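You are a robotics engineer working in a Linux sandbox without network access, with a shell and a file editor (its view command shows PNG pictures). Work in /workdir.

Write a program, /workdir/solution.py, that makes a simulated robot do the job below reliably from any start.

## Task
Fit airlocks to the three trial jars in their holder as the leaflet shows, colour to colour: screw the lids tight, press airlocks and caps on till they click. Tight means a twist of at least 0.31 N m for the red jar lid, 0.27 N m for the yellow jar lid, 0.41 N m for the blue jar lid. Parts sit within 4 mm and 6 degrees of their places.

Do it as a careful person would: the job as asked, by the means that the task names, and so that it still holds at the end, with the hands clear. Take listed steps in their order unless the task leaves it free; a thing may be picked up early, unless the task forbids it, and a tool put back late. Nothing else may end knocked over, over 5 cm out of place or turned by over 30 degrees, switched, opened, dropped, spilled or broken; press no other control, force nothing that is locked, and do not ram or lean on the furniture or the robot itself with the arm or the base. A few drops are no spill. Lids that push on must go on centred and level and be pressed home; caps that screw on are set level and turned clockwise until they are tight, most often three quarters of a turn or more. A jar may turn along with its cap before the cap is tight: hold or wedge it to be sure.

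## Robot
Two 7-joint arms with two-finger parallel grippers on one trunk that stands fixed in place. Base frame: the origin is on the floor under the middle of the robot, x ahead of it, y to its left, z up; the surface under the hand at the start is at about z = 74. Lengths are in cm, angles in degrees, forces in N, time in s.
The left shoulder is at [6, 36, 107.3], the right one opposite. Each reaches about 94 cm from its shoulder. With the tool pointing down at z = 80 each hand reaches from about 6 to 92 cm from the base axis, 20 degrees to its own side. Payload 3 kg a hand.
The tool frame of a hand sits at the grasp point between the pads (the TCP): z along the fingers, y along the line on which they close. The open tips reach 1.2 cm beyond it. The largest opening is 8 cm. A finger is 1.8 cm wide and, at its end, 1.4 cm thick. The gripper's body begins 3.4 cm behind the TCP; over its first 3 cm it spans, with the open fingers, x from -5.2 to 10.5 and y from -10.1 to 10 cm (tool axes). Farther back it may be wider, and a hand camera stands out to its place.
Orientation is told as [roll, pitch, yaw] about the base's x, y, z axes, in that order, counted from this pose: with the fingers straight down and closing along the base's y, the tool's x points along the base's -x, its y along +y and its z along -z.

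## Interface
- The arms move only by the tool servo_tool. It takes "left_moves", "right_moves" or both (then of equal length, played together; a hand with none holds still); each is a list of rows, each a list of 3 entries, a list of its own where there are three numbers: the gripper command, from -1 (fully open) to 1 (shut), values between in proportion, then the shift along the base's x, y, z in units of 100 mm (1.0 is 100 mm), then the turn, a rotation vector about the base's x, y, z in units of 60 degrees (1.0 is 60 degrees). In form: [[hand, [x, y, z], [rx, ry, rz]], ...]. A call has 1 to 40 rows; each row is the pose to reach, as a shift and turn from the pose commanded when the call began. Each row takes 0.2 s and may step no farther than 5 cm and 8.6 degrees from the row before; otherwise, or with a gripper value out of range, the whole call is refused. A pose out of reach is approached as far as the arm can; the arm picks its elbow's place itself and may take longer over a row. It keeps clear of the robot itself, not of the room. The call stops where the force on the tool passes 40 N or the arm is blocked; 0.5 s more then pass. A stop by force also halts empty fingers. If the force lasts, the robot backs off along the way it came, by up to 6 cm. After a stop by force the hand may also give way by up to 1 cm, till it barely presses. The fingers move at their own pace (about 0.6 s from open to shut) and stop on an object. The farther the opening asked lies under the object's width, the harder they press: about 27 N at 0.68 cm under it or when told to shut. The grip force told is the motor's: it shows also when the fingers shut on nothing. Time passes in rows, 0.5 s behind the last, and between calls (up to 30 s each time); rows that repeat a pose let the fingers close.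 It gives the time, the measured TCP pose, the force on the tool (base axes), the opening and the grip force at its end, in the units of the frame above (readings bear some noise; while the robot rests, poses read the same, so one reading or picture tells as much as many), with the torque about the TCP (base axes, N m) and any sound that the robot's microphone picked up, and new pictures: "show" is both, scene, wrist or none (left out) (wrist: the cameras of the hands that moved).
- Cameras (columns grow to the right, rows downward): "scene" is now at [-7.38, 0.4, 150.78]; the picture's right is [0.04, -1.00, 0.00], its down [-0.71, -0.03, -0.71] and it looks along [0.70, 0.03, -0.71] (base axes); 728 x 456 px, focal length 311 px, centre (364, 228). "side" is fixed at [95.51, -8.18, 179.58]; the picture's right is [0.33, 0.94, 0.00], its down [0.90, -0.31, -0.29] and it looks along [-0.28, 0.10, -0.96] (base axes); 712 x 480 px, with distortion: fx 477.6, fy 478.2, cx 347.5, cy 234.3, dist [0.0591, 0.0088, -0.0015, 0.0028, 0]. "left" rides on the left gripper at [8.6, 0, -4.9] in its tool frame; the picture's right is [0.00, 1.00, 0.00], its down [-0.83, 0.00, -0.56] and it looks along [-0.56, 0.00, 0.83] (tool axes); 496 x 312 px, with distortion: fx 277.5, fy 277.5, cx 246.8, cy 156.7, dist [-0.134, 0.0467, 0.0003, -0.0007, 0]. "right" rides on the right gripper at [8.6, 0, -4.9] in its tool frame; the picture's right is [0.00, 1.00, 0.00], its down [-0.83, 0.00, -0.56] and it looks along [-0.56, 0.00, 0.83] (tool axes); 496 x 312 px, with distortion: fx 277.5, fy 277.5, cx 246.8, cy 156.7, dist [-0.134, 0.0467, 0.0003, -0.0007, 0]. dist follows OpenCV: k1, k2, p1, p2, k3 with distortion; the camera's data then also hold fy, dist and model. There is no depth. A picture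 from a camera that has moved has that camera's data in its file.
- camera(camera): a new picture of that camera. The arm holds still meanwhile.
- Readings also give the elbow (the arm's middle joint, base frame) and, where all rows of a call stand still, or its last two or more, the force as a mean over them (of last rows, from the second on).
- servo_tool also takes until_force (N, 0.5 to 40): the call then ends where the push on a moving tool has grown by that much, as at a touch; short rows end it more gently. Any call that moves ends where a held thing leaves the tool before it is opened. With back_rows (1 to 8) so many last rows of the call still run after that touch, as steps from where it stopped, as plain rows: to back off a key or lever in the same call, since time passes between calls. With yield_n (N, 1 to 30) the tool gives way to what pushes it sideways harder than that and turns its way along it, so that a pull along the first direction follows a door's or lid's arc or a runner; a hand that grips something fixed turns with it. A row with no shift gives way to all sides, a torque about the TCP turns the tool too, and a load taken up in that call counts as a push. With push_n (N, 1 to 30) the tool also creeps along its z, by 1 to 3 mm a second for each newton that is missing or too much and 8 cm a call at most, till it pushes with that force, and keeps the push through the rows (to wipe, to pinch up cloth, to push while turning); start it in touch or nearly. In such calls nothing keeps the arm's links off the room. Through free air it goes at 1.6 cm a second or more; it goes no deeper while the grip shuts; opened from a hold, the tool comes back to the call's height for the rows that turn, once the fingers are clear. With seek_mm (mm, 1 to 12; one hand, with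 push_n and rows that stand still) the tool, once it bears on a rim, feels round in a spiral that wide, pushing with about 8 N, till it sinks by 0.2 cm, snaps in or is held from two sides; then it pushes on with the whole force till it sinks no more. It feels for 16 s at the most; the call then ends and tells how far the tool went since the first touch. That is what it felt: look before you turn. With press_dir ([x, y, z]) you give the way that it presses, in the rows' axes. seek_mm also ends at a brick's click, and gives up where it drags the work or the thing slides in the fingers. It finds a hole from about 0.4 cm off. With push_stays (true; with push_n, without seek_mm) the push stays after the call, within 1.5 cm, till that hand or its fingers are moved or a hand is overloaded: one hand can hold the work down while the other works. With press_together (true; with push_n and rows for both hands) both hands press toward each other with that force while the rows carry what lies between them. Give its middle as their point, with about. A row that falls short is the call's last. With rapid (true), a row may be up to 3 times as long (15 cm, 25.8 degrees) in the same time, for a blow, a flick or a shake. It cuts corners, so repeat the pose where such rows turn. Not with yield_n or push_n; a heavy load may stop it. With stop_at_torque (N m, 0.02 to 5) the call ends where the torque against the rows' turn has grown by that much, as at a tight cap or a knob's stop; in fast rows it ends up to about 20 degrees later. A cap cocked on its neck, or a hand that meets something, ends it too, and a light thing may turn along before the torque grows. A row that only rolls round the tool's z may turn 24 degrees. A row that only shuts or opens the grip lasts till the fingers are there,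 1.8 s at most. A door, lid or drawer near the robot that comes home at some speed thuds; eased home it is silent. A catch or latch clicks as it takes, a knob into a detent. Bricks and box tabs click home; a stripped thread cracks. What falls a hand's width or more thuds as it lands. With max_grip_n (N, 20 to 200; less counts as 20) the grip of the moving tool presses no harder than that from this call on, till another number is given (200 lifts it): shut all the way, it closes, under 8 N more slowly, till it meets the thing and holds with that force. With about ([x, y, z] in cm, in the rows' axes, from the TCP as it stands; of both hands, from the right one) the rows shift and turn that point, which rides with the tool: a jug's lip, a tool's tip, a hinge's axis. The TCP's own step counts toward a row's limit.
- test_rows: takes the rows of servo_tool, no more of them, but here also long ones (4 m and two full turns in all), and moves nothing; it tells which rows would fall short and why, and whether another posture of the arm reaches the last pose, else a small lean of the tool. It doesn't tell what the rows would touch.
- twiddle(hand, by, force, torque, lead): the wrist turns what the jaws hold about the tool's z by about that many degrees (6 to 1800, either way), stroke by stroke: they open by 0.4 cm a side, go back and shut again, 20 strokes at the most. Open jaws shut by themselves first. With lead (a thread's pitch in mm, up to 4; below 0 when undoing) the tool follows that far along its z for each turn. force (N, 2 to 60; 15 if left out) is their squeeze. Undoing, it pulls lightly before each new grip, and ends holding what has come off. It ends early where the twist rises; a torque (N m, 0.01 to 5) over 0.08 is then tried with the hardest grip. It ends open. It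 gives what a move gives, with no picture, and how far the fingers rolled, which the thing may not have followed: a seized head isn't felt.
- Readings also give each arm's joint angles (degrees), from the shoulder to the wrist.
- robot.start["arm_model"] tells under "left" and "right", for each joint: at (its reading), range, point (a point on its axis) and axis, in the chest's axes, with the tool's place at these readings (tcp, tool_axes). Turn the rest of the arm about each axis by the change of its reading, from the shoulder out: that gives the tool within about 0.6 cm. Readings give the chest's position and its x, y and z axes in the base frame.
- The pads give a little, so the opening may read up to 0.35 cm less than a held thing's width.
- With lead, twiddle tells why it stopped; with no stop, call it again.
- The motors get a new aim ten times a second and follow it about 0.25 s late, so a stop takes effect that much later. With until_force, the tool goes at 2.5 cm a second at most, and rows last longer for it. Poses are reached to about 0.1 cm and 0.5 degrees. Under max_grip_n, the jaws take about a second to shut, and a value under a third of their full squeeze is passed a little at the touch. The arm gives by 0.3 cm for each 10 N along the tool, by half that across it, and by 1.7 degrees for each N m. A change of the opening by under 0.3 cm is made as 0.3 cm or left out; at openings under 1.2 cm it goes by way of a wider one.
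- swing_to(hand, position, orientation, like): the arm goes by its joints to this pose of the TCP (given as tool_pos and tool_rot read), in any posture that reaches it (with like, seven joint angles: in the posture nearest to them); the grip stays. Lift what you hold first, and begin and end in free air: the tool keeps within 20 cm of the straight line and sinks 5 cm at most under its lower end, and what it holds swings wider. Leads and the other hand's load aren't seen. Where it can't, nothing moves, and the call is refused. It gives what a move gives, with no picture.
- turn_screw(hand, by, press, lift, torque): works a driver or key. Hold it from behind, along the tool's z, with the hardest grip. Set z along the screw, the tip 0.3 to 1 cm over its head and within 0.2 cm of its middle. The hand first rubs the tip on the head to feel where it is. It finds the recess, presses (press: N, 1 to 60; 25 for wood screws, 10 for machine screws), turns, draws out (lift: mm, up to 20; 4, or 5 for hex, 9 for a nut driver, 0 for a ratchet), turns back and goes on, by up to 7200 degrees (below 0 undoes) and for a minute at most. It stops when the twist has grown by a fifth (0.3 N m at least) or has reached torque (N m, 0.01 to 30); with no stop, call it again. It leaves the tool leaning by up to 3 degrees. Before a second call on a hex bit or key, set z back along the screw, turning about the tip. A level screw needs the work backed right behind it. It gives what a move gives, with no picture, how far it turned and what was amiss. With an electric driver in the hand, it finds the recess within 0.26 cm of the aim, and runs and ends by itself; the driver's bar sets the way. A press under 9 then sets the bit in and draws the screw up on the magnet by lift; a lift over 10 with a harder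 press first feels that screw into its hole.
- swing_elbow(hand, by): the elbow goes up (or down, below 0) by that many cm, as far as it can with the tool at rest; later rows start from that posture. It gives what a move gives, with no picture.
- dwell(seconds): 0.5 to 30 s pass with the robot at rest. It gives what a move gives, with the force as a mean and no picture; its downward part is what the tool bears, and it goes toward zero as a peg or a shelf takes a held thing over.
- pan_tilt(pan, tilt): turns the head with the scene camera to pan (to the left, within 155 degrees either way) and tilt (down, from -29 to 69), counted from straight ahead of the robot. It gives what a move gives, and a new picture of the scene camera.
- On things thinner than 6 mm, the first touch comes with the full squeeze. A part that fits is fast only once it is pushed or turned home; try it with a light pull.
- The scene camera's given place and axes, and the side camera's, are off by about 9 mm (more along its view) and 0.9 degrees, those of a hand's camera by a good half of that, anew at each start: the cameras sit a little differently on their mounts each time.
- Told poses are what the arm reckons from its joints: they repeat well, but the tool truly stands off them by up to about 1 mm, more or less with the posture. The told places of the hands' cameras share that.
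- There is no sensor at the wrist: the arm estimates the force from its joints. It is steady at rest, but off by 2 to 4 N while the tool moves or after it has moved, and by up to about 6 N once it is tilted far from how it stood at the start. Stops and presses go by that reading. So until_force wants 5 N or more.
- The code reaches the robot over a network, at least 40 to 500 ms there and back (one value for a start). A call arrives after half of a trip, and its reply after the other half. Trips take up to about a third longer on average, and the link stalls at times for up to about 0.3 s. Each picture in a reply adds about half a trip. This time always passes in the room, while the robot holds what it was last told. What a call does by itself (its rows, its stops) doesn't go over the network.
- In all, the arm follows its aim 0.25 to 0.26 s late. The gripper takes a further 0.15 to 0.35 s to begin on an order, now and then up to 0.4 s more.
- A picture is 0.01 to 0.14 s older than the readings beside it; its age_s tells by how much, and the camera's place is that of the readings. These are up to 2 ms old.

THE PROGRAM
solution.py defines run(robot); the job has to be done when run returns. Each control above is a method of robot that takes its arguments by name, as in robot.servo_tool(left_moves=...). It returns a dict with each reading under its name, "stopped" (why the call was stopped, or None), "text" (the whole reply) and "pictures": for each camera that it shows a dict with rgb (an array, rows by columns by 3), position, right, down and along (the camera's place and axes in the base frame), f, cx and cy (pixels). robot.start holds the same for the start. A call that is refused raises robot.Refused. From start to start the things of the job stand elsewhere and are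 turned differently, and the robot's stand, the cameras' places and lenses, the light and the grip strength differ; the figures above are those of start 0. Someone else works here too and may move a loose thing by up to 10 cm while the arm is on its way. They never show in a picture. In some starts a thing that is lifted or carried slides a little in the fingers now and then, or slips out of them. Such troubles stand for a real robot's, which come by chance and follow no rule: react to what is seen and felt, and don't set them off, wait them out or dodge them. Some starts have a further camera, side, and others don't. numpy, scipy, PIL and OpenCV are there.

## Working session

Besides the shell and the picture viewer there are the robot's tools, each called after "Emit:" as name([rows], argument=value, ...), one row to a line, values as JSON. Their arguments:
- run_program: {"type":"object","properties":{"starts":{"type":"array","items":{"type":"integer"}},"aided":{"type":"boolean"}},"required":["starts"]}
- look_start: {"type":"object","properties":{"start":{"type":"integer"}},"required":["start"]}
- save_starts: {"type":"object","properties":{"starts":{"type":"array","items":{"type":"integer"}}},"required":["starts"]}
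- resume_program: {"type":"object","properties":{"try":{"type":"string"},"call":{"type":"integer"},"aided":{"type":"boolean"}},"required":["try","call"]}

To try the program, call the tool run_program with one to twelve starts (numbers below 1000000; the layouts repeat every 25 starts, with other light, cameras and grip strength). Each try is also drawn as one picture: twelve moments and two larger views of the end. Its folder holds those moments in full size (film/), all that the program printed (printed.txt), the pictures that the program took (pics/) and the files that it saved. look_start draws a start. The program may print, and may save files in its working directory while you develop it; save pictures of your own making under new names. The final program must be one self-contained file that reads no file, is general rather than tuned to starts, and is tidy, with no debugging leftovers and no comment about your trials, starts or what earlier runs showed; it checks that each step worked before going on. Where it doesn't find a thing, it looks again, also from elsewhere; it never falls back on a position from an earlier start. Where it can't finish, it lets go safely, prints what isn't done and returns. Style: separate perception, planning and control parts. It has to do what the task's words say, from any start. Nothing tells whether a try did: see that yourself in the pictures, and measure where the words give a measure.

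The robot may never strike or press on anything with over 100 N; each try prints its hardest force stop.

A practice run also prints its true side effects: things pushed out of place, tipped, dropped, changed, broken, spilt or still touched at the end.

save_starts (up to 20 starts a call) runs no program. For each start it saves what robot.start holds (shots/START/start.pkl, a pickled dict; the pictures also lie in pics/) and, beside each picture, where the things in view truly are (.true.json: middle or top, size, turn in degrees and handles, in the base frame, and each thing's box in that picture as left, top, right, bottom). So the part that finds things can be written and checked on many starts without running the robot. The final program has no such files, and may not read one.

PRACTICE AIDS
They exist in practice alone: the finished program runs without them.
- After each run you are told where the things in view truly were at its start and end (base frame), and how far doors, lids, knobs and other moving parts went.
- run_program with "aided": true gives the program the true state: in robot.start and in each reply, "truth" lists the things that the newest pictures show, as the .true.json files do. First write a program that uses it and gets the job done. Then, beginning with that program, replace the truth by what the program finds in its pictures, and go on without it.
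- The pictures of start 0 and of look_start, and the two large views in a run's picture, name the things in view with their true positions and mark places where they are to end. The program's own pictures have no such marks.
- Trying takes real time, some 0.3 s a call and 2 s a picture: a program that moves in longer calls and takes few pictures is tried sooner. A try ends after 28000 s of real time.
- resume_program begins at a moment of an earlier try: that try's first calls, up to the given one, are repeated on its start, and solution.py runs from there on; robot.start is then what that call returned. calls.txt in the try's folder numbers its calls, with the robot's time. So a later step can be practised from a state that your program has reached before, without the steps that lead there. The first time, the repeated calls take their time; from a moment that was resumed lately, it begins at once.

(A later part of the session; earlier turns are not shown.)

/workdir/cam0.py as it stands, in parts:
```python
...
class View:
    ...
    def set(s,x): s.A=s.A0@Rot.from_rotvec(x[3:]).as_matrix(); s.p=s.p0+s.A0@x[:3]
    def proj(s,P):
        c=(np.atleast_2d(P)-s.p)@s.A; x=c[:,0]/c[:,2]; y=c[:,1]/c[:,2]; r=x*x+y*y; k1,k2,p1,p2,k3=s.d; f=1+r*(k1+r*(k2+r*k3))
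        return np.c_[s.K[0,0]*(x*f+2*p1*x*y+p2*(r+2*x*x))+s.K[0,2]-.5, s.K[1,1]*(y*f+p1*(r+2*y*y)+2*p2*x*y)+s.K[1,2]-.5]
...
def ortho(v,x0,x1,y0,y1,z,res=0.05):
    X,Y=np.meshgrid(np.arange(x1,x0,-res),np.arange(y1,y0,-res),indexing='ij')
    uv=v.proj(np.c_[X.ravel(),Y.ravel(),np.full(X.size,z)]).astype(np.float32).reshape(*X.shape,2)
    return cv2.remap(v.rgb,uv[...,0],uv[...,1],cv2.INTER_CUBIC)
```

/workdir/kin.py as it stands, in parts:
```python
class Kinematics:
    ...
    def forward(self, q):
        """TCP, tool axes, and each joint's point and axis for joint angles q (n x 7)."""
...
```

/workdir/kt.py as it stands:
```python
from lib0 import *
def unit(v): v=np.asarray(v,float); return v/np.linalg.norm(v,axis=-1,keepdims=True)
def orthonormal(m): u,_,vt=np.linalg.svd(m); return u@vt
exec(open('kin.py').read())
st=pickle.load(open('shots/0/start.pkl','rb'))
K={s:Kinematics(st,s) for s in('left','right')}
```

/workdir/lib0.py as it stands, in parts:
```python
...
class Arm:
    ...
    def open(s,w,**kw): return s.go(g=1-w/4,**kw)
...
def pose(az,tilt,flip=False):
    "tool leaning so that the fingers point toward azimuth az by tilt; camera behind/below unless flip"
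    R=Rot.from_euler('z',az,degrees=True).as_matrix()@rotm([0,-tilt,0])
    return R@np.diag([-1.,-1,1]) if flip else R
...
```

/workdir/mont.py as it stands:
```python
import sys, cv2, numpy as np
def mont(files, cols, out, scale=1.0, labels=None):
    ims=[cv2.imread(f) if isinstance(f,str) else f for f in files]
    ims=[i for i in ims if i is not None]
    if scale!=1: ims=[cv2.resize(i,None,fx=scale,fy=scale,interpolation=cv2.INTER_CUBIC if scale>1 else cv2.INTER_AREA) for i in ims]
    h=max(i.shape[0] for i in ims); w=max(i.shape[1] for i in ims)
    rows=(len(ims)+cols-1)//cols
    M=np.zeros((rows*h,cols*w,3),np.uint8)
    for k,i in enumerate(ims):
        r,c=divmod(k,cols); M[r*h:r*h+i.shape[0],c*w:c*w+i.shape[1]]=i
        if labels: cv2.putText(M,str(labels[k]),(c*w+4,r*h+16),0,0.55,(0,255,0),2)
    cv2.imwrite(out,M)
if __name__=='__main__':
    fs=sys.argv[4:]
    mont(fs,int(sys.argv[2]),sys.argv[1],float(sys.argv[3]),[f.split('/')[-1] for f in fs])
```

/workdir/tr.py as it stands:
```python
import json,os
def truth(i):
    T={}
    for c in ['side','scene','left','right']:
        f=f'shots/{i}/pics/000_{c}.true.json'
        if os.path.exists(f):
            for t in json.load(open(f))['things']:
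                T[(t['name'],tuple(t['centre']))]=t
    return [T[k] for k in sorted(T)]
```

View /workdir/v/a.png

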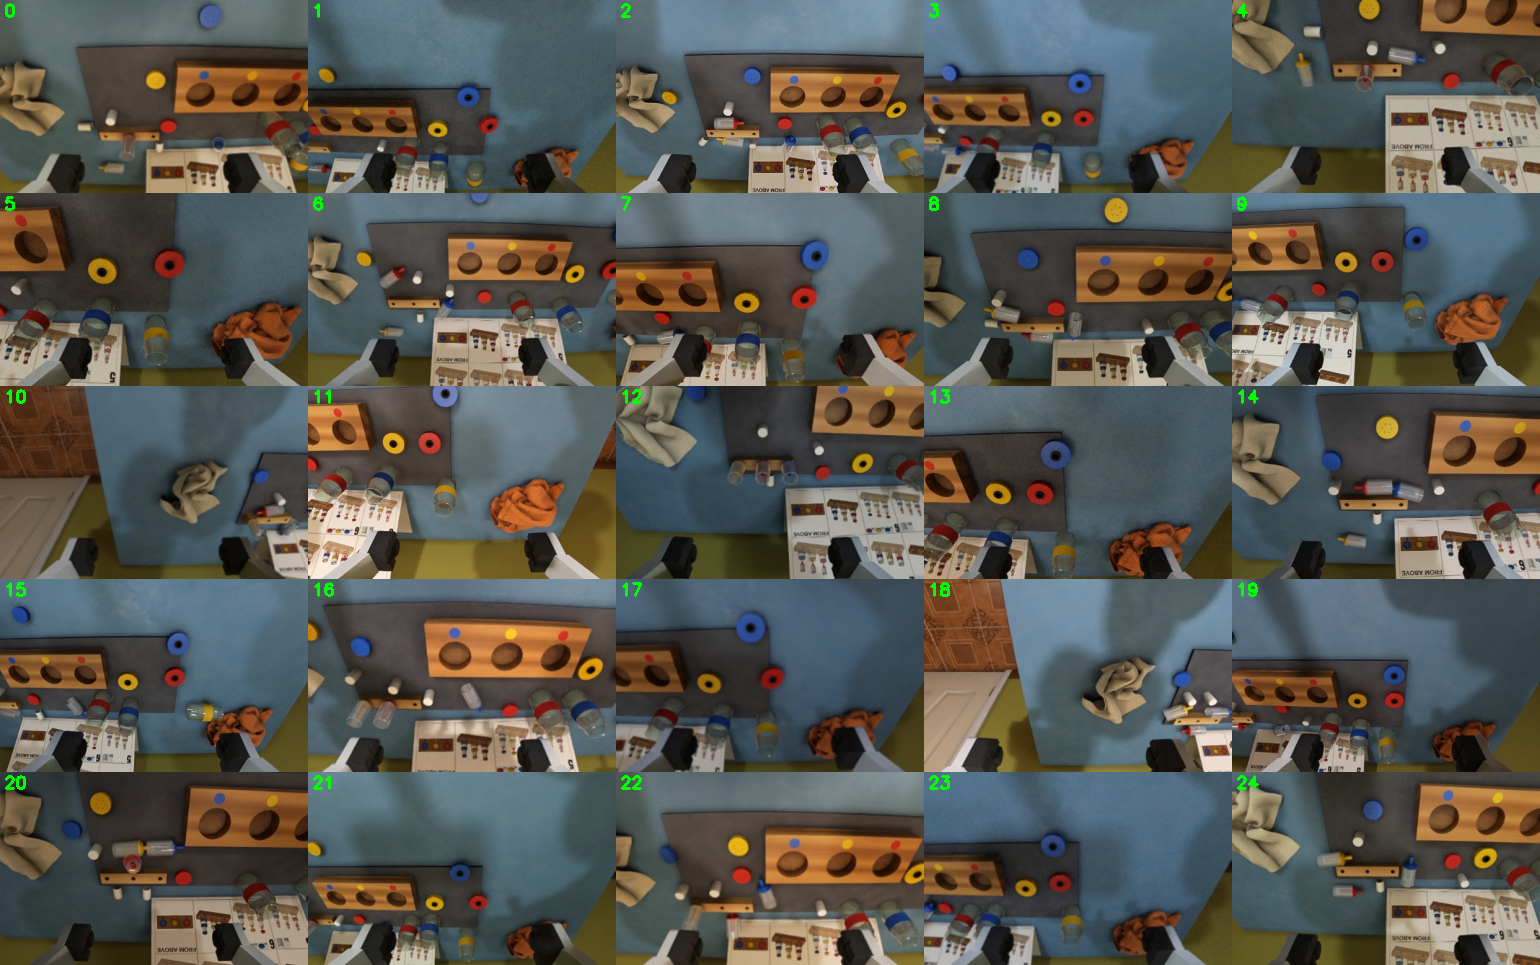

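```bash
cd /workdir; cat > t1.py <<'E'
from kt import *
from cam0 import *
from mont import mont
L=pickle.load(open('runs/004_start0/log.pkl','rb')); X=pickle.load(open('cal_s0.pkl','rb'))
print([(i,l['cam'],l['tag']) for i,l in enumerate(L) if l['tag']!='cal'])
def box(im,v,p,R,lo,hi,c=(0,255,0)):
    P=np.array([[x,y,z] for x in(lo[0],hi[0]) for y in(lo[1],hi[1]) for z in(lo[2],hi[2])])@R.T+p
    if ((P-v.p)@v.A[:,2]).min()<3: return
    for i in range(8):
        for j in range(i):
            if bin(i^j).count('1')==1:
                uv=v.proj(np.linspace(P[i],P[j],6)); cv2.polylines(im,[np.int32(uv*S)],False,c,1,cv2.LINE_AA)
def sph(im,v,P,r,c=(0,255,255)):
    d=(P-v.p)@v.A[:,2]
    if d>r+2: uv=v.proj(P)[0]; cv2.circle(im,tuple(np.int32(uv*S)),int(S*v.K[0,0]*r/d),c,1,cv2.LINE_AA)
def draw(pic,o,sides,x=np.zeros(6)):
    v=View(pic,x); im=cv2.resize(pic['rgb'][:,:,::-1],None,fx=S,fy=S,interpolation=cv2.INTER_CUBIC)
    for s in sides:
        q=np.radians(o[s+'_joint angles']); p,R,P,A=[a[0] for a in K[s].forward(q)]; w=o[s+'_grip_width']/2
        for lo,hi in[((-2.2,-10.1,-7),(2.2,10.1,-3.4)),((-3.2,-10.3,-10.2),(3.2,10.3,-7)),((-5.3,-1.8,-7.6),(-2.2,1.8,-4)),((7.8,-1.5,-7.8),(11.1,1.5,-4.2)),((-.9,w,.3),(.9,w+1.65,1.2)),((-.9,w,-.9),(.9,w+2.05,.3)),((-1.1,w,-3.4),(1.1,w+2.6,-.9))]: box(im,v,p,R,lo,hi)
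        sph(im,v,P[5],5.5); sph(im,v,P[5]+A[5]*7,5.5,(0,0,255)); sph(im,v,p-R[:,2]*13,4.6);sph(im,v,p-R[:,2]*20.7,5.0); sph(im,v,p-R[:,2]*24,5.0); sph(im,v,P[3],6.5)
    return im
S=1.5
ims=[draw(l['pic'],l['o'],['left' if l['cam']=='right' else 'right'],X[l['cam']]) for l in L if l['tag']!='cal' and l['cam'] in X]
S=1.04
for i in(0,3):
    st=pickle.load(open(f'shots/{i}/start.pkl','rb')); ims.append(draw(st['pictures']['side' if i==0 else 'scene'],st,['left','right'])[:468,:744])
mont(ims[-6:],2,'v/a.png')
E
python t1.py
```

```text
[(20, 'left', 'hand'), (21, 'left', 'hand'), (22, 'left', 'hand'), (23, 'left', 'hand'), (24, 'left', 'hand')]Traceback (most recent call last):
  File "/workdir/t1.py", line 24, in <module>
    ims=[draw(l['pic'],l['o'],['left' if l['cam']=='right' else 'right'],X[l['cam']]) for l in L if l['tag']!='cal' and l['cam'] in X]
         ~~~~^^^^^^^^^^^^^^^^^^^^^^^^^^^^^^^^^^^^^^^^^^^^^^^^^^^^^^^^^^^^^^^^^^^^^^^^
  File "/workdir/t1.py", line 19, in draw
    q=np.radians(o[s+'_joint angles']); p,R,P,A=[a[0] for a in K[s].forward(q)]; w=o[s+'_grip_width']/2
                 ~^^^^^^^^^^^^^^^^^^^
KeyError: 'right_joint angles'
```

View /workdir/v/a.png

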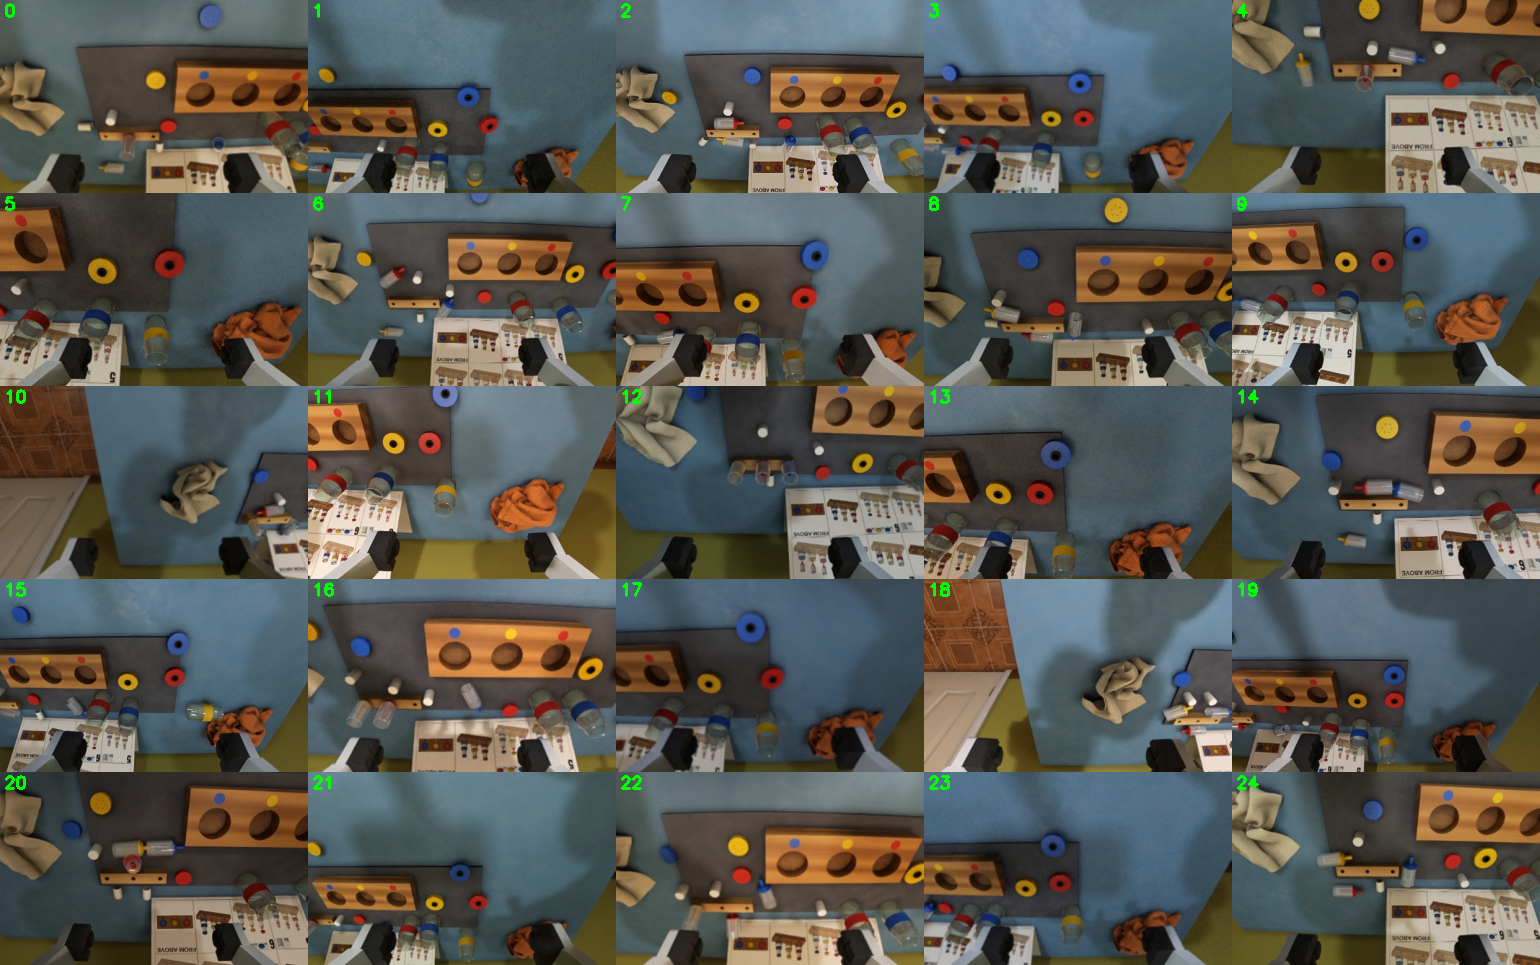

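```bash
cd /workdir; rm -f v/a.png; tail -12 runs/004_start0/solution.py; python - <<'E'
s=open('t1.py').read()
s=s[:s.index('S=1.5')]+'''S=2.6
ims=[]
for i,c,s in((0,'side','left'),(0,'side','right'),(0,'scene','left'),(0,'scene','right'),(3,'side','right'),(7,'side','left')):
    st=pickle.load(open(f'shots/{i}/start.pkl','rb')); pic=st['pictures'][c]; im=draw(pic,st,[s])
    u,v=np.int32(View(pic).proj(np.array(st[s+'_tool_pos'])+[-3,0,12])[0]*S); im=cv2.copyMakeBorder(im,250,250,250,250,0); ims.append(im[v+20:v+480,u:u+500])
mont(ims,3,'v/a.png')
'''
open('t1.py','w').write(s)
E
python t1.py
```

```text
                o=A.go(p,Rr,show='wrist',hold=1); keep(o,A.side,'cal')
        A.go([50,-30 if A is R else 35,108],rotm([0,0,0]))
    R.go([50,-10,108],rotm([0,0,0]))
    Rr=pose(-90,56); 
    L.go(lookpose([50,-10,112],32,Rr),Rr)
    for yaw in (0,90,45,-90):
        R.go([50,-10,108],rotm([0,0,yaw]),hold=1)
        o=robot.camera(camera='left'); keep(o,'left','hand')
    R.go(g=1,hold=4); o=robot.camera(camera='left'); keep(o,'left','hand')
    print(o['text'])
    print(robot.test_rows(right_moves=[[-1,[4,0,0],[0,1,0]]]))
    dump()
[(20, 'left', 'hand'), (21, 'left', 'hand'), (22, 'left', 'hand'), (23, 'left', 'hand'), (24, 'left', 'hand')]
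```

View /workdir/v/a.png

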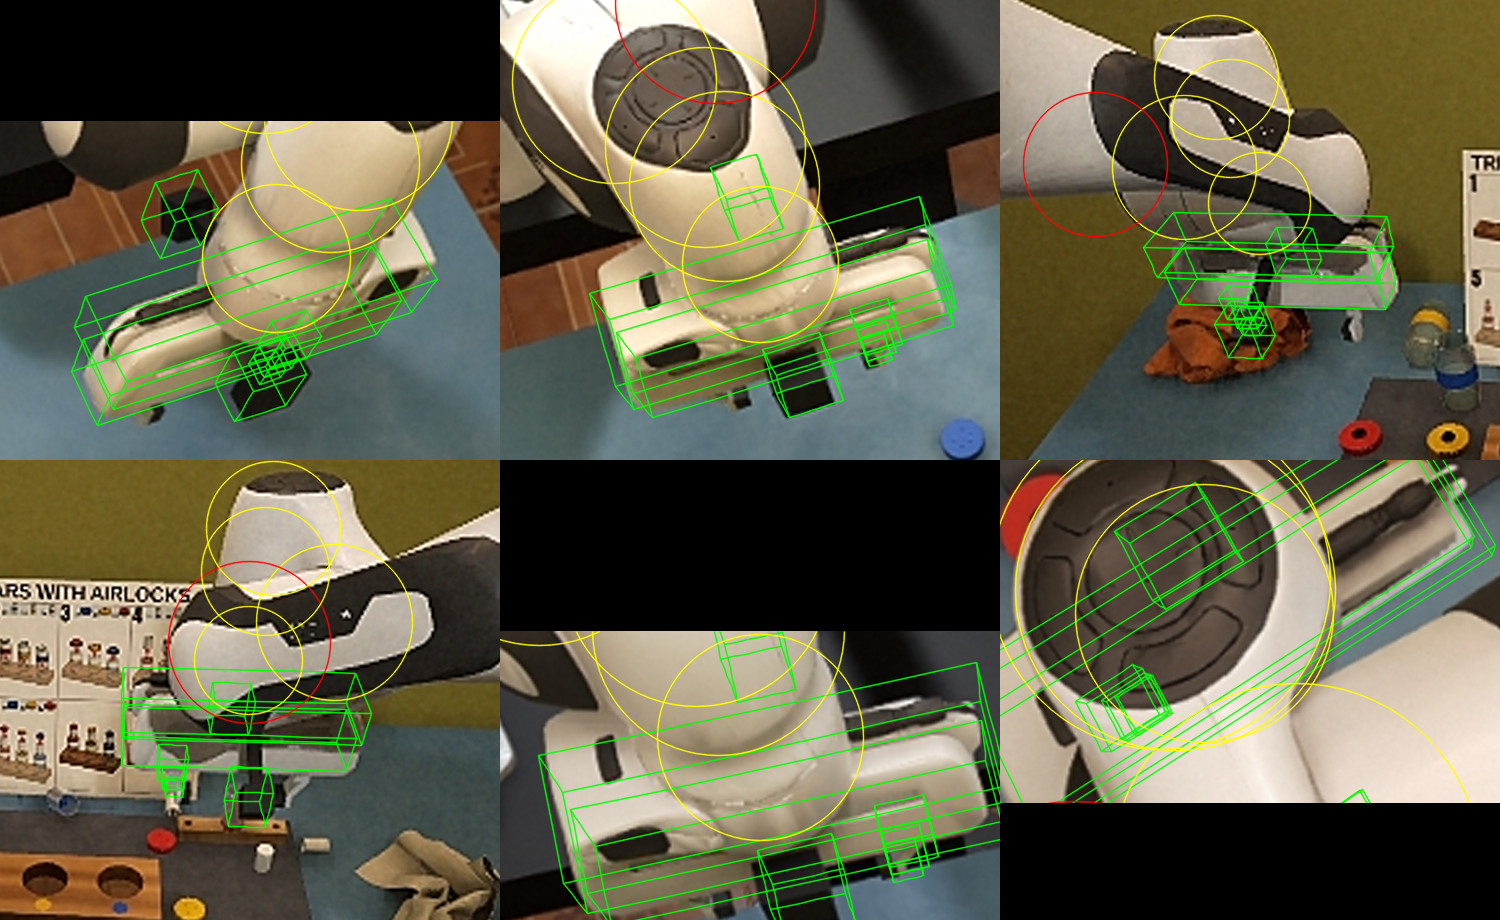

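```bash
cd /workdir
mkdir -p src; cat > t1.py <<'E'
from cam0 import *
from mont import mont
import sys
dotsrel={'red':9,'yellow':0,'blue':-9}
def blob(v,P,col):
    res=0.05; im=ortho(v,P[0]-2.4,P[0]+2.4,P[1]-2.4,P[1]+2.4,P[2],res).astype(np.float32)
    r,g,b=[np.log(im[...,i]+5) for i in range(3)]
    s={'red':r-g,'yellow':g-b+ 2*(g-r),'blue':b-r}[col]
    hi=np.percentile(s,95); bg=np.median(s); 
    m=(s>(hi+bg)/2).astype(np.uint8); n,lab,st,ce=cv2.connectedComponentsWithStats(m)
    if n<2: return
    k=1+np.argmax(st[1:,4]); d=2*np.sqrt(st[k,4]/np.pi)*res
    if not 1.6<d<2.2 or abs(st[k,2]-st[k,3])>4: return
    Q=np.array([P[0]+2.4-ce[k,1]*res,P[1]+2.4-ce[k,0]*res,P[2]]); return v.proj(Q)[0],d
S={}
def add(n,v,P):
    uv=np.int32(v.proj(P)+.5); ok=(uv[:,0]>3)&(uv[:,0]<492)&(uv[:,1]>3)&(uv[:,1]<235)&(((P-v.p)@v.A[:,2])>5)
    ok&=np.abs(((P-v.p)@v.A)[:,:2]/((P-v.p)@v.A)[:,2:]).max(1)<1.1
    c=v.sm[uv[ok,1],uv[ok,0]]; S.setdefault(n,[]).append(np.c_[np.log(c[:,0]/c[:,1]),np.log(c[:,2]/c[:,1]),c[:,1]]); return S[n][-1]
for i in(0,1,2,3,5,20):
    L=pickle.load(open(f'runs/013_start{i}/log.pkl','rb')); T={}
    for l in L:
        for t in l['o'].get('truth',[]): T[t['name'] if 'float' not in t['name'] else str(np.round(t['centre'][:2]))]=t
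    h=np.array(T['jar holder']['centre'])
    for cam in('left','right'):
        V=[View(l['pic']) for l in L if l['cam']==cam]
        dots={c:h+[-3.8,d,1.8] for c,d in dotsrel.items()}
        obs=[(v,P,blob(v,P,c)) for v in V for c,P in dots.items()]; obs=[o for o in obs if o[2] is not None]
        def res(x):
            for v in V: v.set(x[:6])
            return np.r_[np.concatenate([v.proj(P)[0]-b[0] for v,P,b in obs]),x[:3]*.5,x[3:]*30]
        r=least_squares(res,np.zeros(6),loss='soft_l1'); res(r.x)
        ma=[];ta=[]
        for v in V:
            v.sm=cv2.GaussianBlur(v.rgb.astype(np.float32),(0,0),0.8)+4
            ring=np.array([[np.cos(a),np.sin(a),0] for a in np.arange(0,6.2,.5)])
            ma.append(add('mat',v,h+[[-7.5,y,-1.8] for y in range(-20,20,2)])); ta.append(add('table',v,h+[[x,y,-2.8] for y in range(-30,30,4) for x in(-14,-20)]))
            add('wood',v,h+[[-3,y,1.8] for y in(-13,-5,-4,4,5,13)]); add('rack',v,h+[[14,y,.6] for y in(-22,-28)])
            for n,t in T.items():
                c=np.array(t['centre'])
                if 'lid' in n and t['tilt']<3: add(n.split()[0],v,c+ring*1.9+[0,0,.65])
                if 'cap' in n and t['tilt']<3: add(n.split()[0],v,c+ring*1.4+[0,0,.6])
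                if n[0]=='[': add('float',v,c+ring*.3)
                if n.endswith('airlock'): add('cup',v,c+ring*1.+[0,0,0])
                if 'cloth' in n or 'towel' in n: add(n,v,c+ring*3)
            for c,P in dots.items(): add(c+' dot',v,P+ring*.3)
        print(i,cam,len(obs),np.round(r.x[:3],2),np.round(np.degrees(r.x[3:]),2),round(np.std(r.fun),2),'mat',np.round(np.median(np.concatenate(ma),0),2),'table',np.round(np.median(np.concatenate(ta),0),2))
im=np.zeros((700,900,3),np.uint8)
cols={'mat':(90,90,90),'table':(200,150,100),'wood':(30,90,160),'rack':(120,180,220),'red':(0,0,255),'yellow':(0,255,255),'blue':(255,0,0),'float':(255,255,255),'cup':(0,255,0),'red dot':(150,0,255),'yellow dot':(0,160,160),'blue dot':(255,0,150)}
for n,c in S.items():
    c=np.concatenate(c); print(n,len(c),[list(np.round(np.percentile(c[:,k],[3,20,50,80,97]),2).astype(float).round(2)) for k in range(3)].__repr__().replace('np.float64',''))
E
python t1.py | tr -d '()'
```

```text
0 left 14 [1.01 0.39 0.89] [-0.21 -2.36 -0.61] 1.92 mat [ 0.11 -0.13 52.65] table [ -0.16   0.05 122.71]
0 right 16 [-0.8   0.44  1.6 ] [0.67 1.38 0.67] 1.65 mat [ 0.13 -0.17 52.89] table [ -0.15   0.01 112.75]
1 left 15 [ 1.18 -0.35  0.79] [-0.26 -2.36 -0.09] 1.99 mat [ 0.02 -0.06 49.19] table [ -0.25   0.11 120.93]
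1 right 15 [-0.49 -0.13  1.42] [ 0.35  2.17 -0.18] 1.98 mat [ 0.06 -0.08 54.53] table [ -0.21   0.09 122.61]
2 left 15 [ 1.48 -0.1   2.69] [ 0.03 -1.94 -0.47] 1.91 mat [ 0.04 -0.04 63.54] table [ -0.22   0.11 135.63]
2 right 16 [-0.59  0.38  1.43] [1.   1.74 0.36] 1.85 mat [ 0.06 -0.01 78.73] table [ -0.2    0.12 147.3 ]
3 left 15 [ 1.8  -0.44  0.95] [-0.53 -2.07  0.16] 2.02 mat [-0.03  0.06 70.34] table [ -0.26   0.17 133.06]
3 right 16 [-0.46 -0.11  0.04] [ 0.59  1.17 -0.68] 1.72 mat [ 0.01  0.02 78.37] table [ -0.24   0.15 138.13]
5 left 15 [ 0.78 -0.02  0.91] [-0.62 -1.71 -0.58] 2.07 mat [ 0.05 -0.05 57.75] table [ -0.21   0.07 103.08]
5 right 16 [-0.84  0.46  1.5 ] [ 0.62  1.42 -0.24] 1.91 mat [ 0.06 -0.04 66.48] table [ -0.2    0.08 116.09]
20 left 16 [ 0.69 -0.48  0.76] [ 0.31 -1.61  0.04] 2.35 mat [ 0.07 -0.03 55.2 ] table [ -0.21   0.1  100.39]
20 right 16 [-0.82  0.05 -0.13] [0.67 1.51 0.07] 1.52 mat [ 0.11 -0.06 57.42] table [ -0.17   0.07 104.08]
mat 1120 [[-0.13, 0.0, 0.06, 0.12, 0.41], [-0.68, -0.13, -0.05, 0.01, 0.12], [31.59, 48.93, 59.55, 78.73, 111.24]]
table 983 [[-0.28, -0.24, -0.21, -0.17, -0.13], [-0.0, 0.06, 0.09, 0.12, 0.17], [79.8, 101.13, 118.21, 134.62, 153.36]]
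wood 377 [[0.36, 0.41, 0.45, 0.5, 0.55], [-0.85, -0.76, -0.67, -0.6, -0.52], [57.51, 72.0, 88.45, 103.38, 120.48]]
rack 65 [[0.18, 0.21, 0.31, 0.34, 0.4], [-0.71, -0.6, -0.55, -0.48, -0.4], [96.16, 117.41, 134.17, 163.15, 176.44]]
float 1675 [[-0.02, 0.01, 0.06, 0.09, 0.13], [-0.25, -0.17, -0.1, -0.06, -0.01], [74.12, 123.34, 179.56, 212.84, 240.4]]
red 1091 [[-0.03, 0.98, 1.33, 1.49, 1.59], [-0.45, -0.34, -0.26, -0.14, 0.07], [28.23, 37.39, 45.69, 58.03, 84.0]]
cup 1491 [[-0.41, 0.01, 0.07, 0.15, 0.55], [-0.41, -0.17, -0.09, -0.01, 0.57], [43.45, 90.66, 114.69, 139.89, 167.55]]
yellow 1072 [[0.08, 0.19, 0.25, 0.33, 0.38], [-2.69, -2.22, -1.72, -1.17, -0.1], [56.14, 120.7, 147.53, 173.29, 186.63]]
blue 531 [[-0.69, -0.56, -0.41, -0.26, 0.04], [-0.0, 0.43, 0.55, 0.63, 0.7], [35.91, 67.38, 85.52, 101.87, 121.52]]
straining cloth 170 [[0.1, 0.12, 0.16, 0.21, 0.26], [-0.54, -0.43, -0.34, -0.28, -0.23], [50.18, 72.15, 97.44, 127.13, 165.22]]
red dot 806 [[0.77, 0.99, 1.17, 1.3, 1.46], [-0.64, -0.41, -0.27, -0.19, -0.13], [33.78, 38.05, 47.54, 61.72, 77.71]]
yellow dot 901 [[0.19, 0.24, 0.31, 0.35, 0.41], [-2.27, -2.04, -1.81, -1.49, -1.3], [87.75, 116.83, 134.14, 158.02, 178.38]]
blue dot 791 [[-0.56, -0.46, -0.35, -0.2, 0.21], [0.07, 0.44, 0.54, 0.63, 0.69], [46.42, 64.26, 77.84, 92.28, 108.1]]/workdir/t1.py:17: RuntimeWarning: invalid value encountered in cast
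  uv=np.int32(v.proj(P)+.5); ok=(uv[:,0]>3)&(uv[:,0]<492)&(uv[:,1]>3)&(uv[:,1]<235)&(((P-v.p)@v.A[:,2])>5)
```

```bash
cd /workdir; cat > src/0_base.py <<'E'
"""Fits lids, airlocks, floats and caps to three trial jars in their holder.

Lengths are in cm, angles in degrees unless said otherwise, all in the robot's base frame.
The file runs from geometry and the kit's shapes over perception, planning and control to the job.
"""
import warnings
from dataclasses import dataclass, field, replace
from functools import cached_property
from itertools import product

import cv2
import numpy as np
from scipy.optimize import least_squares
from scipy.spatial import cKDTree
from scipy.spatial.transform import Rotation as Rot

# ======================================================================== geometry

X, Y, UP = np.eye(3)
TOOL_DOWN = np.diag([-1.0, 1.0, -1.0])
HALF_ROLL = np.diag([-1.0, -1.0, 1.0])


def unit(v):
    v = np.asarray(v, float)
    return v / np.linalg.norm(v, axis=-1, keepdims=True)


def orthonormal(m):
    u, _, vt = np.linalg.svd(m)
    return u @ vt


def turn(axis, degrees):
    """Rotation matrices about an axis."""
    return Rot.from_rotvec(np.multiply.outer(np.radians(degrees), axis)).as_matrix()


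def angle_between(a, b):
    return np.degrees(np.arccos(np.clip(np.sum(a * b, -1), -1, 1)))


def frame_along(axis):
    """Axes whose z is the given direction."""
    x = unit(np.cross(Y if abs(axis[1]) < 0.9 else X, axis))
    return np.column_stack([x, np.cross(axis, x), axis])


def tool_axes(heading, lean=0.0):
    """A tool that points down, its fingers leaning toward the heading, its camera behind them."""
    return turn(UP, heading) @ turn(Y, -lean) @ TOOL_DOWN


def directions(count, lowest=-1.0):
    """Evenly spread unit vectors, from straight up down to the given z."""
    k = np.arange(count)
    z = np.linspace(1, lowest, count)
    return np.column_stack([np.sqrt(1 - z * z) * np.cos(2.4 * k), np.sqrt(1 - z * z) * np.sin(2.4 * k), z])


def grid(*ranges):
    return np.stack(np.meshgrid(*ranges, indexing="ij"), -1).reshape(-1, len(ranges))


def corners(low, high):
    return grid(*zip(low, high)).astype(float)


def circles(profile, count=48):
    """Points on the circles (height, radius) round the z axis."""
    a = np.arange(count) * 2 * np.pi / count
    return np.concatenate([np.column_stack([r * np.cos(a), r * np.sin(a), np.full(count, t)]) for t, r in profile])


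def ramp(value, low, high):
    return np.clip((value - low) / (high - low), 0, 1)


E
cat > src/1_kit.py <<'E'
# ======================================================================== the kit

COLOURS = ("red", "yellow", "blue")
TIGHT = {"red": 0.31, "yellow": 0.27, "blue": 0.41}  # N m
TABLE = 74.0
MAT_THICKNESS = 1.0
HOLDER_SIZE = np.array([10.4, 29.0, 3.6])
HOLE_RADIUS, HOLE_DEPTH, DOT_RADIUS = 2.94, 2.6, 0.9
HOLES = {c: np.array([0.7, y, 1.8]) for c, y in zip(COLOURS, (9.5, 0.0, -9.5))}  # in the holder's frame
DOTS = {c: hole - 4.4 * X for c, hole in HOLES.items()}
RACK_SIZE = np.array([3.0, 14.0, 2.4])


@dataclass(frozen=True, eq=False)
class Kind:
    """A round part. Profiles are (height over its middle, radius), as it stands when fitted."""
    name: str
    profile: tuple
    marks: tuple  # what shows of it: (tone or None for the part's colour, convex profile)

    @cached_property
    def outlines(self):
        return [(tone, circles(profile)) for tone, profile in self.marks]

    @property
    def half(self):
        return self.profile[-1][0]

    def radius(self, height):
        return np.interp(height, *np.transpose(self.profile))


JAR = Kind("jar", ((-5.4, 2.5), (-5.1, 2.8), (3.0, 2.8), (4.0, 2.35), (5.4, 2.35)),
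           ((None, ((-1.1, 2.8), (1.65, 2.8))),))
LID = Kind("lid", ((-0.95, 2.75), (0.65, 2.75), (0.66, 0.95), (0.95, 0.95)),
           ((None, ((-0.95, 2.75), (0.65, 2.75))), ("black", ((0.65, 0.95), (0.95, 0.95)))))
AIRLOCK = Kind("airlock", ((-3.9, 0.45), (-2.1, 0.45), (-1.7, 1.65), (3.9, 1.65)),
               ((None, ((-3.9, 0.45), (-1.8, 0.45))), (None, ((-2.1, 0.45), (-1.7, 1.65), (-1.5, 1.65))),
                ("milky", ((-1.5, 1.65), (3.9, 1.65)))))
FLOAT = Kind("float", ((-1.65, 1.05), (1.65, 1.05)), ((None, ((-1.65, 1.05), (1.65, 1.05))),))
CAP = Kind("cap", ((-0.6, 1.95), (0.6, 1.95)), ((None, ((-0.6, 1.95), (0.6, 1.95))),))

E
cat > devlib.py <<'E'
import glob,pickle,sys,os
src=''.join(open(f).read() for f in sorted(glob.glob('/workdir/src/*.py')))
open('/tmp/all.py','w').write(src)
exec(compile(src,'/tmp/all.py','exec'))
np.set_printoptions(suppress=True,linewidth=200,precision=2)
from mont import mont
def truths(L):
    T={}
    for l in L:
        for t in l['o'].get('truth',[]):
            n=t['name']
            if 'float' in n:
                n=next((k for k in T if 'float' in k and np.linalg.norm(np.subtract(T[k]['centre'],t['centre']))<1.5),n+str(len(T)))
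            T[n]=t
    return T
E
cat > t1.py <<'E'
from cam0 import *
from mont import mont
from tr import truth
ims=[]
for i,names in((0,['red airlock','blue airlock']),(20,['red airlock','yellow airlock']),(2,['yellow airlock','blue airlock']),(3,['blue airlock','red airlock'])):
    L=pickle.load(open(f'runs/013_start{i}/log.pkl','rb')); T={t['name']:t for t in truth(i)}
    for n in names:
        c=np.array(T[n]['centre']); row=[]
        for l in L[1:-1]:
            v=View(l['pic']); cc=(c-v.p)@v.A
            if cc[2]<5: continue
            u,w=np.int32(v.proj(c)[0])
            if 30<u<466 and 30<w<250: im=cv2.copyMakeBorder(v.rgb[:,:,::-1],40,40,40,40,0); row.append(im[w:w+80,u:u+80])
        ims+=(row+[np.zeros((80,80,3),np.uint8)]*10)[:10]
mont(ims,10,'v/a.png',1.7)
E
python t1.py
```

```text
(no output)
```

View /workdir/v/a.png

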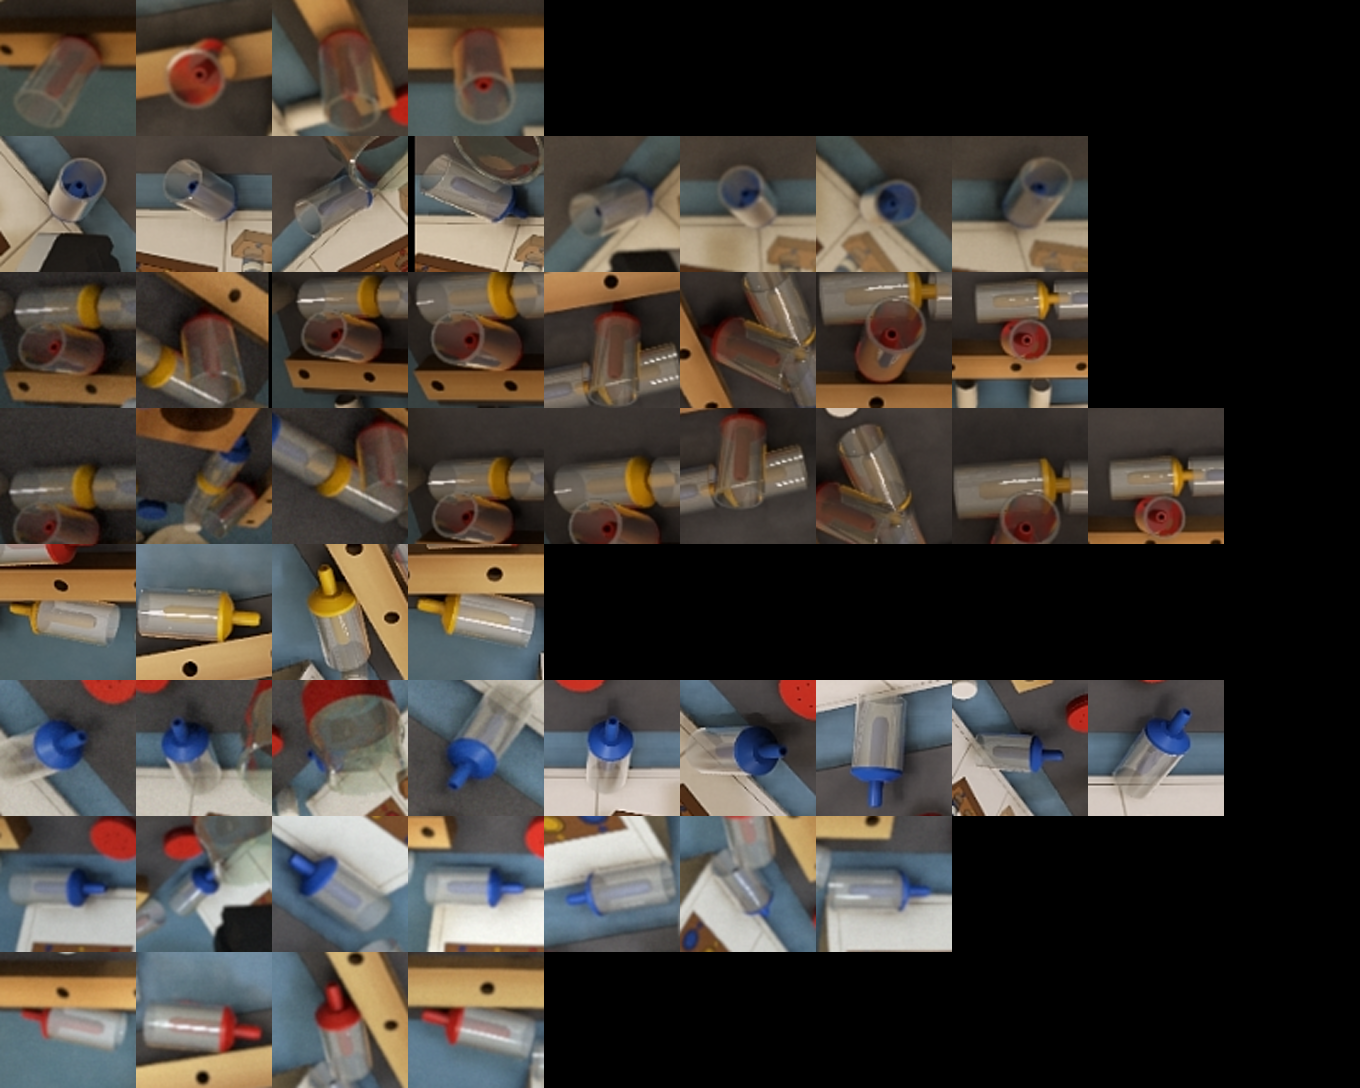

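```bash
cd /workdir; cat >> src/1_kit.py <<'E'

@dataclass(eq=False)
class Thing:
    """A rigid thing at a pose. Its outlines are (tone, points whose hull is seen in that tone)."""
    outlines: list
    centre: np.ndarray
    rot: np.ndarray

    def world(self, points):
        return points @ self.rot.T + self.centre

    def local(self, points):
        return (points - self.centre) @ self.rot


@dataclass(eq=False)
class Part(Thing):
    kind: Kind = None
    colour: str = None
    rating: float = 0.0

    @classmethod
    def at(cls, kind, colour, centre, axis):
        outlines = [(tone or colour, points) for tone, points in kind.outlines]
        return cls(outlines, np.array(centre, float), frame_along(unit(axis)), kind, colour)

    @property
    def axis(self):
        return self.rot[:, 2]

    def along(self, height):
        return self.centre + height * self.axis

    def flipped(self, about=0.0):
        return Part.at(self.kind, self.colour, self.along(2 * about), -self.axis)

    def __str__(self):
        return f"{self.colour} {self.kind.name}"


# The hand as boxes (low corner, high corner) in its tool frame; a finger's y counts from its pad.
FINGER = np.array([[[-0.9, 0, 0.3], [0.9, 1.6, 1.2]], [[-0.9, 0, -0.9], [0.9, 2.0, 0.3]],
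                   [[-1.1, 0, -3.4], [1.1, 2.6, -0.9]]])
PALM = np.array([[[-2.2, -10.1, -7.0], [2.2, 10.1, -3.4]], [[-3.2, -10.3, -14.5], [3.2, 10.3, -7.0]],
                 [[-5.3, -1.8, -7.6], [-2.2, 1.8, -4.0]], [[7.8, -1.5, -7.8], [11.1, 1.5, -4.2]],
                 [[2.2, -0.8, -8.2], [8.0, 0.8, -6.0]], [[-4.6, -4.6, -20.0], [4.6, 4.6, -10.5]]])
LENS, SIGHT = np.array([8.6, 0, -4.9]), unit([-0.56, 0, 0.83])


def finger_boxes(opening):
    one = FINGER + opening / 2 * Y
    return np.concatenate([one, np.sort(one * [1, -1, 1], axis=1)])


E
cat > src/2_view.py <<'E'
# ======================================================================== perception: pictures

@dataclass
class Camera:
    """What a camera is found to differ by from its told data."""
    offset: np.ndarray = field(default_factory=lambda: np.zeros(6))  # shift and turn (radians), own axes
    cast: np.ndarray = field(default_factory=lambda: np.zeros(2))


class View:
    """One picture, with the geometry and the colour tones of its pixels."""

    def __init__(self, picture, camera, hidden=()):
        self.rgb, self.camera = picture["rgb"], camera
        self.told_position = np.array(picture["position"], float)
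        self.told_axes = orthonormal(np.array([picture["right"], picture["down"], picture["along"]]).T)
        self.focal = np.array([picture["f"], picture.get("fy", picture["f"])], float)
        self.middle = np.array([picture["cx"], picture["cy"]]) - 0.5
        self.dist = np.array(picture.get("dist", np.zeros(5)), float)
        self.smooth = cv2.GaussianBlur(self.rgb, (0, 0), 0.7)
        self.hidden = hidden
        self.update()

    def update(self):
        """Takes over the camera's present calibration."""
        self.position = self.told_position + self.told_axes @ self.camera.offset[:3]
        self.axes = self.told_axes @ Rot.from_rotvec(self.camera.offset[3:]).as_matrix()
        self.tones = {}

    def depth(self, points):
        return (points - self.position) @ self.axes[:, 2]

    def project(self, points):
        local = (points - self.position) @ self.axes
        x, y = np.moveaxis(np.clip(local[..., :2] / np.maximum(local[..., 2:], 1e-3), -3, 3), -1, 0)
        k1, k2, p1, p2, k3 = self.dist
        r = x * x + y * y
        bend = 1 + r * (k1 + r * (k2 + r * k3))
        return self.middle + self.focal * np.stack([x * bend + 2 * p1 * x * y + p2 * (r + 2 * x * x),
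                                                    y * bend + 2 * p2 * x * y + p1 * (r + 2 * y * y)], -1)

    def on_level(self, pixels, z):
        """Where the rays through the pixels meet a height."""
        flat = ((np.array(pixels, float) - self.middle) / self.focal).reshape(-1, 1, 2)
        flat = cv2.undistortPointsIter(flat, np.eye(3), self.dist, None, None, (3, 20, 1e-8)).reshape(-1, 2)
        rays = np.column_stack([flat, np.ones(len(flat))]) @ self.axes.T
        return self.position + rays * ((z - self.position[2]) / np.minimum(rays[:, 2], -1e-3))[:, None]

    def shows(self, points):
        return self.sample(self.clear, self.project(points)) > 0.5

    def mask(self, hulls):
        """The pixels that the convex hulls of some point sets cover."""
        image = np.zeros(self.rgb.shape[:2], np.uint8)
        for points in hulls:
            if self.depth(points).min() > 0.5:
                cv2.fillConvexPoly(image, cv2.convexHull(np.int32(self.project(points) + 0.5)), 255)
        return image

    @cached_property
    def clear(self):
        """The pixels that the hand's own fingers leave free."""
        image = 255 - self.mask(self.hidden)
        image[[0, -1]] = image[:, [0, -1]] = 0
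        return cv2.erode(image, np.ones((5, 5), np.uint8))

    @staticmethod
    def sample(image, pixels):
        """Values of a byte image at any array of pixels, from 0 to 1."""
        flat = np.float32(pixels).reshape(-1, 2)
        rows = np.resize(flat, (len(flat) // 1000 + 1, min(len(flat), 1000), 2)) if len(flat) else np.zeros((1, 1, 2), "f")
        values = cv2.remap(image, rows, None, cv2.INTER_LINEAR).reshape(-1, *image.shape[2:])[:len(flat)]
        return values.reshape(*pixels.shape[:-1], *image.shape[2:]) / np.float32(255)

    def chroma(self):
        """Log red over green, log blue over green, and log brightness."""
        red, green, blue = cv2.split(np.log(cv2.GaussianBlur(np.float32(self.rgb), (0, 0), 1.0) + 4))
        return red - green - self.camera.cast[0], blue - green - self.camera.cast[1], (red + green + blue) / 3

    def tone(self, name):
        """How much each pixel looks like a tone."""
        if not self.tones:
            u, v, light = self.chroma()
            grey = ramp(np.hypot(u, v + 0.04), 0.3, 0.14)
            light = light - np.log(np.clip(np.percentile(self.smooth[::4, ::4, 1], 70), 80, 140))
            tones = {
                "red": ramp(u - np.abs(v), 0.1, 0.6),
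                "yellow": ramp(-v - 2.2 * np.abs(u), 0.12, 0.55),
                "blue": ramp(v - 0.6 * np.abs(u), 0.06, 0.22),
                "wood": ramp(u, 0.1, 0.2) * ramp(-v - u, -0.05, 0.1) * ramp(-v - 2.2 * u, 0.45, 0.2),
                "white": grey * ramp(light, -0.3, 0.45),
                "milky": grey * ramp(light, -0.65, -0.1),
                "black": ramp(light, -0.7, -1.3) * ramp(np.hypot(u, v), 0.9, 0.5),
                "mat": grey * ramp(light, 0.0, -0.3),
                "table": ramp(-u, 0.08, 0.18) * ramp(v - 0.6 * np.abs(u), 0.2, 0.1),
            }
            self.tones = {key: np.uint8(255 * value) for key, value in tones.items()}
        return self.tones[name]


E
cat > t1.py <<'E'
from devlib import *
ims=[]
for i,k in((1,3),(0,16),(20,17),(5,7),(3,12)):
    L=pickle.load(open(f'runs/013_start{i}/log.pkl','rb')); l=L[k]
    cast={1:(.03,-.07),0:(.12,-.16),20:(.1,-.06),5:(.05,-.05),3:(0,.03)}[i]
    o=l['o']; s=l['cam']; R=Rot.from_euler('xyz',o[s+'_tool_rot'],degrees=True).as_matrix()@TOOL_DOWN
    v=View(l['pic'],Camera(cast=np.array(cast)),[corners(*b)@R.T+o[s+'_tool_pos'] for b in finger_boxes(o[s+'_grip_width'])])
    t=v.tone
    ims+=[v.rgb[:,:,::-1],np.dstack([t('blue'),t('yellow'),np.maximum(t('red'),t('yellow'))])|(255-v.clear)[...,None]//4,np.dstack([t('milky'),t('white'),t('wood')]),np.dstack([t('table'),t('mat'),t('black')])]
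mont(ims,4,'v/a.png',0.75)
E
rm v/a.png; python t1.py
```

```text
(no output)
```

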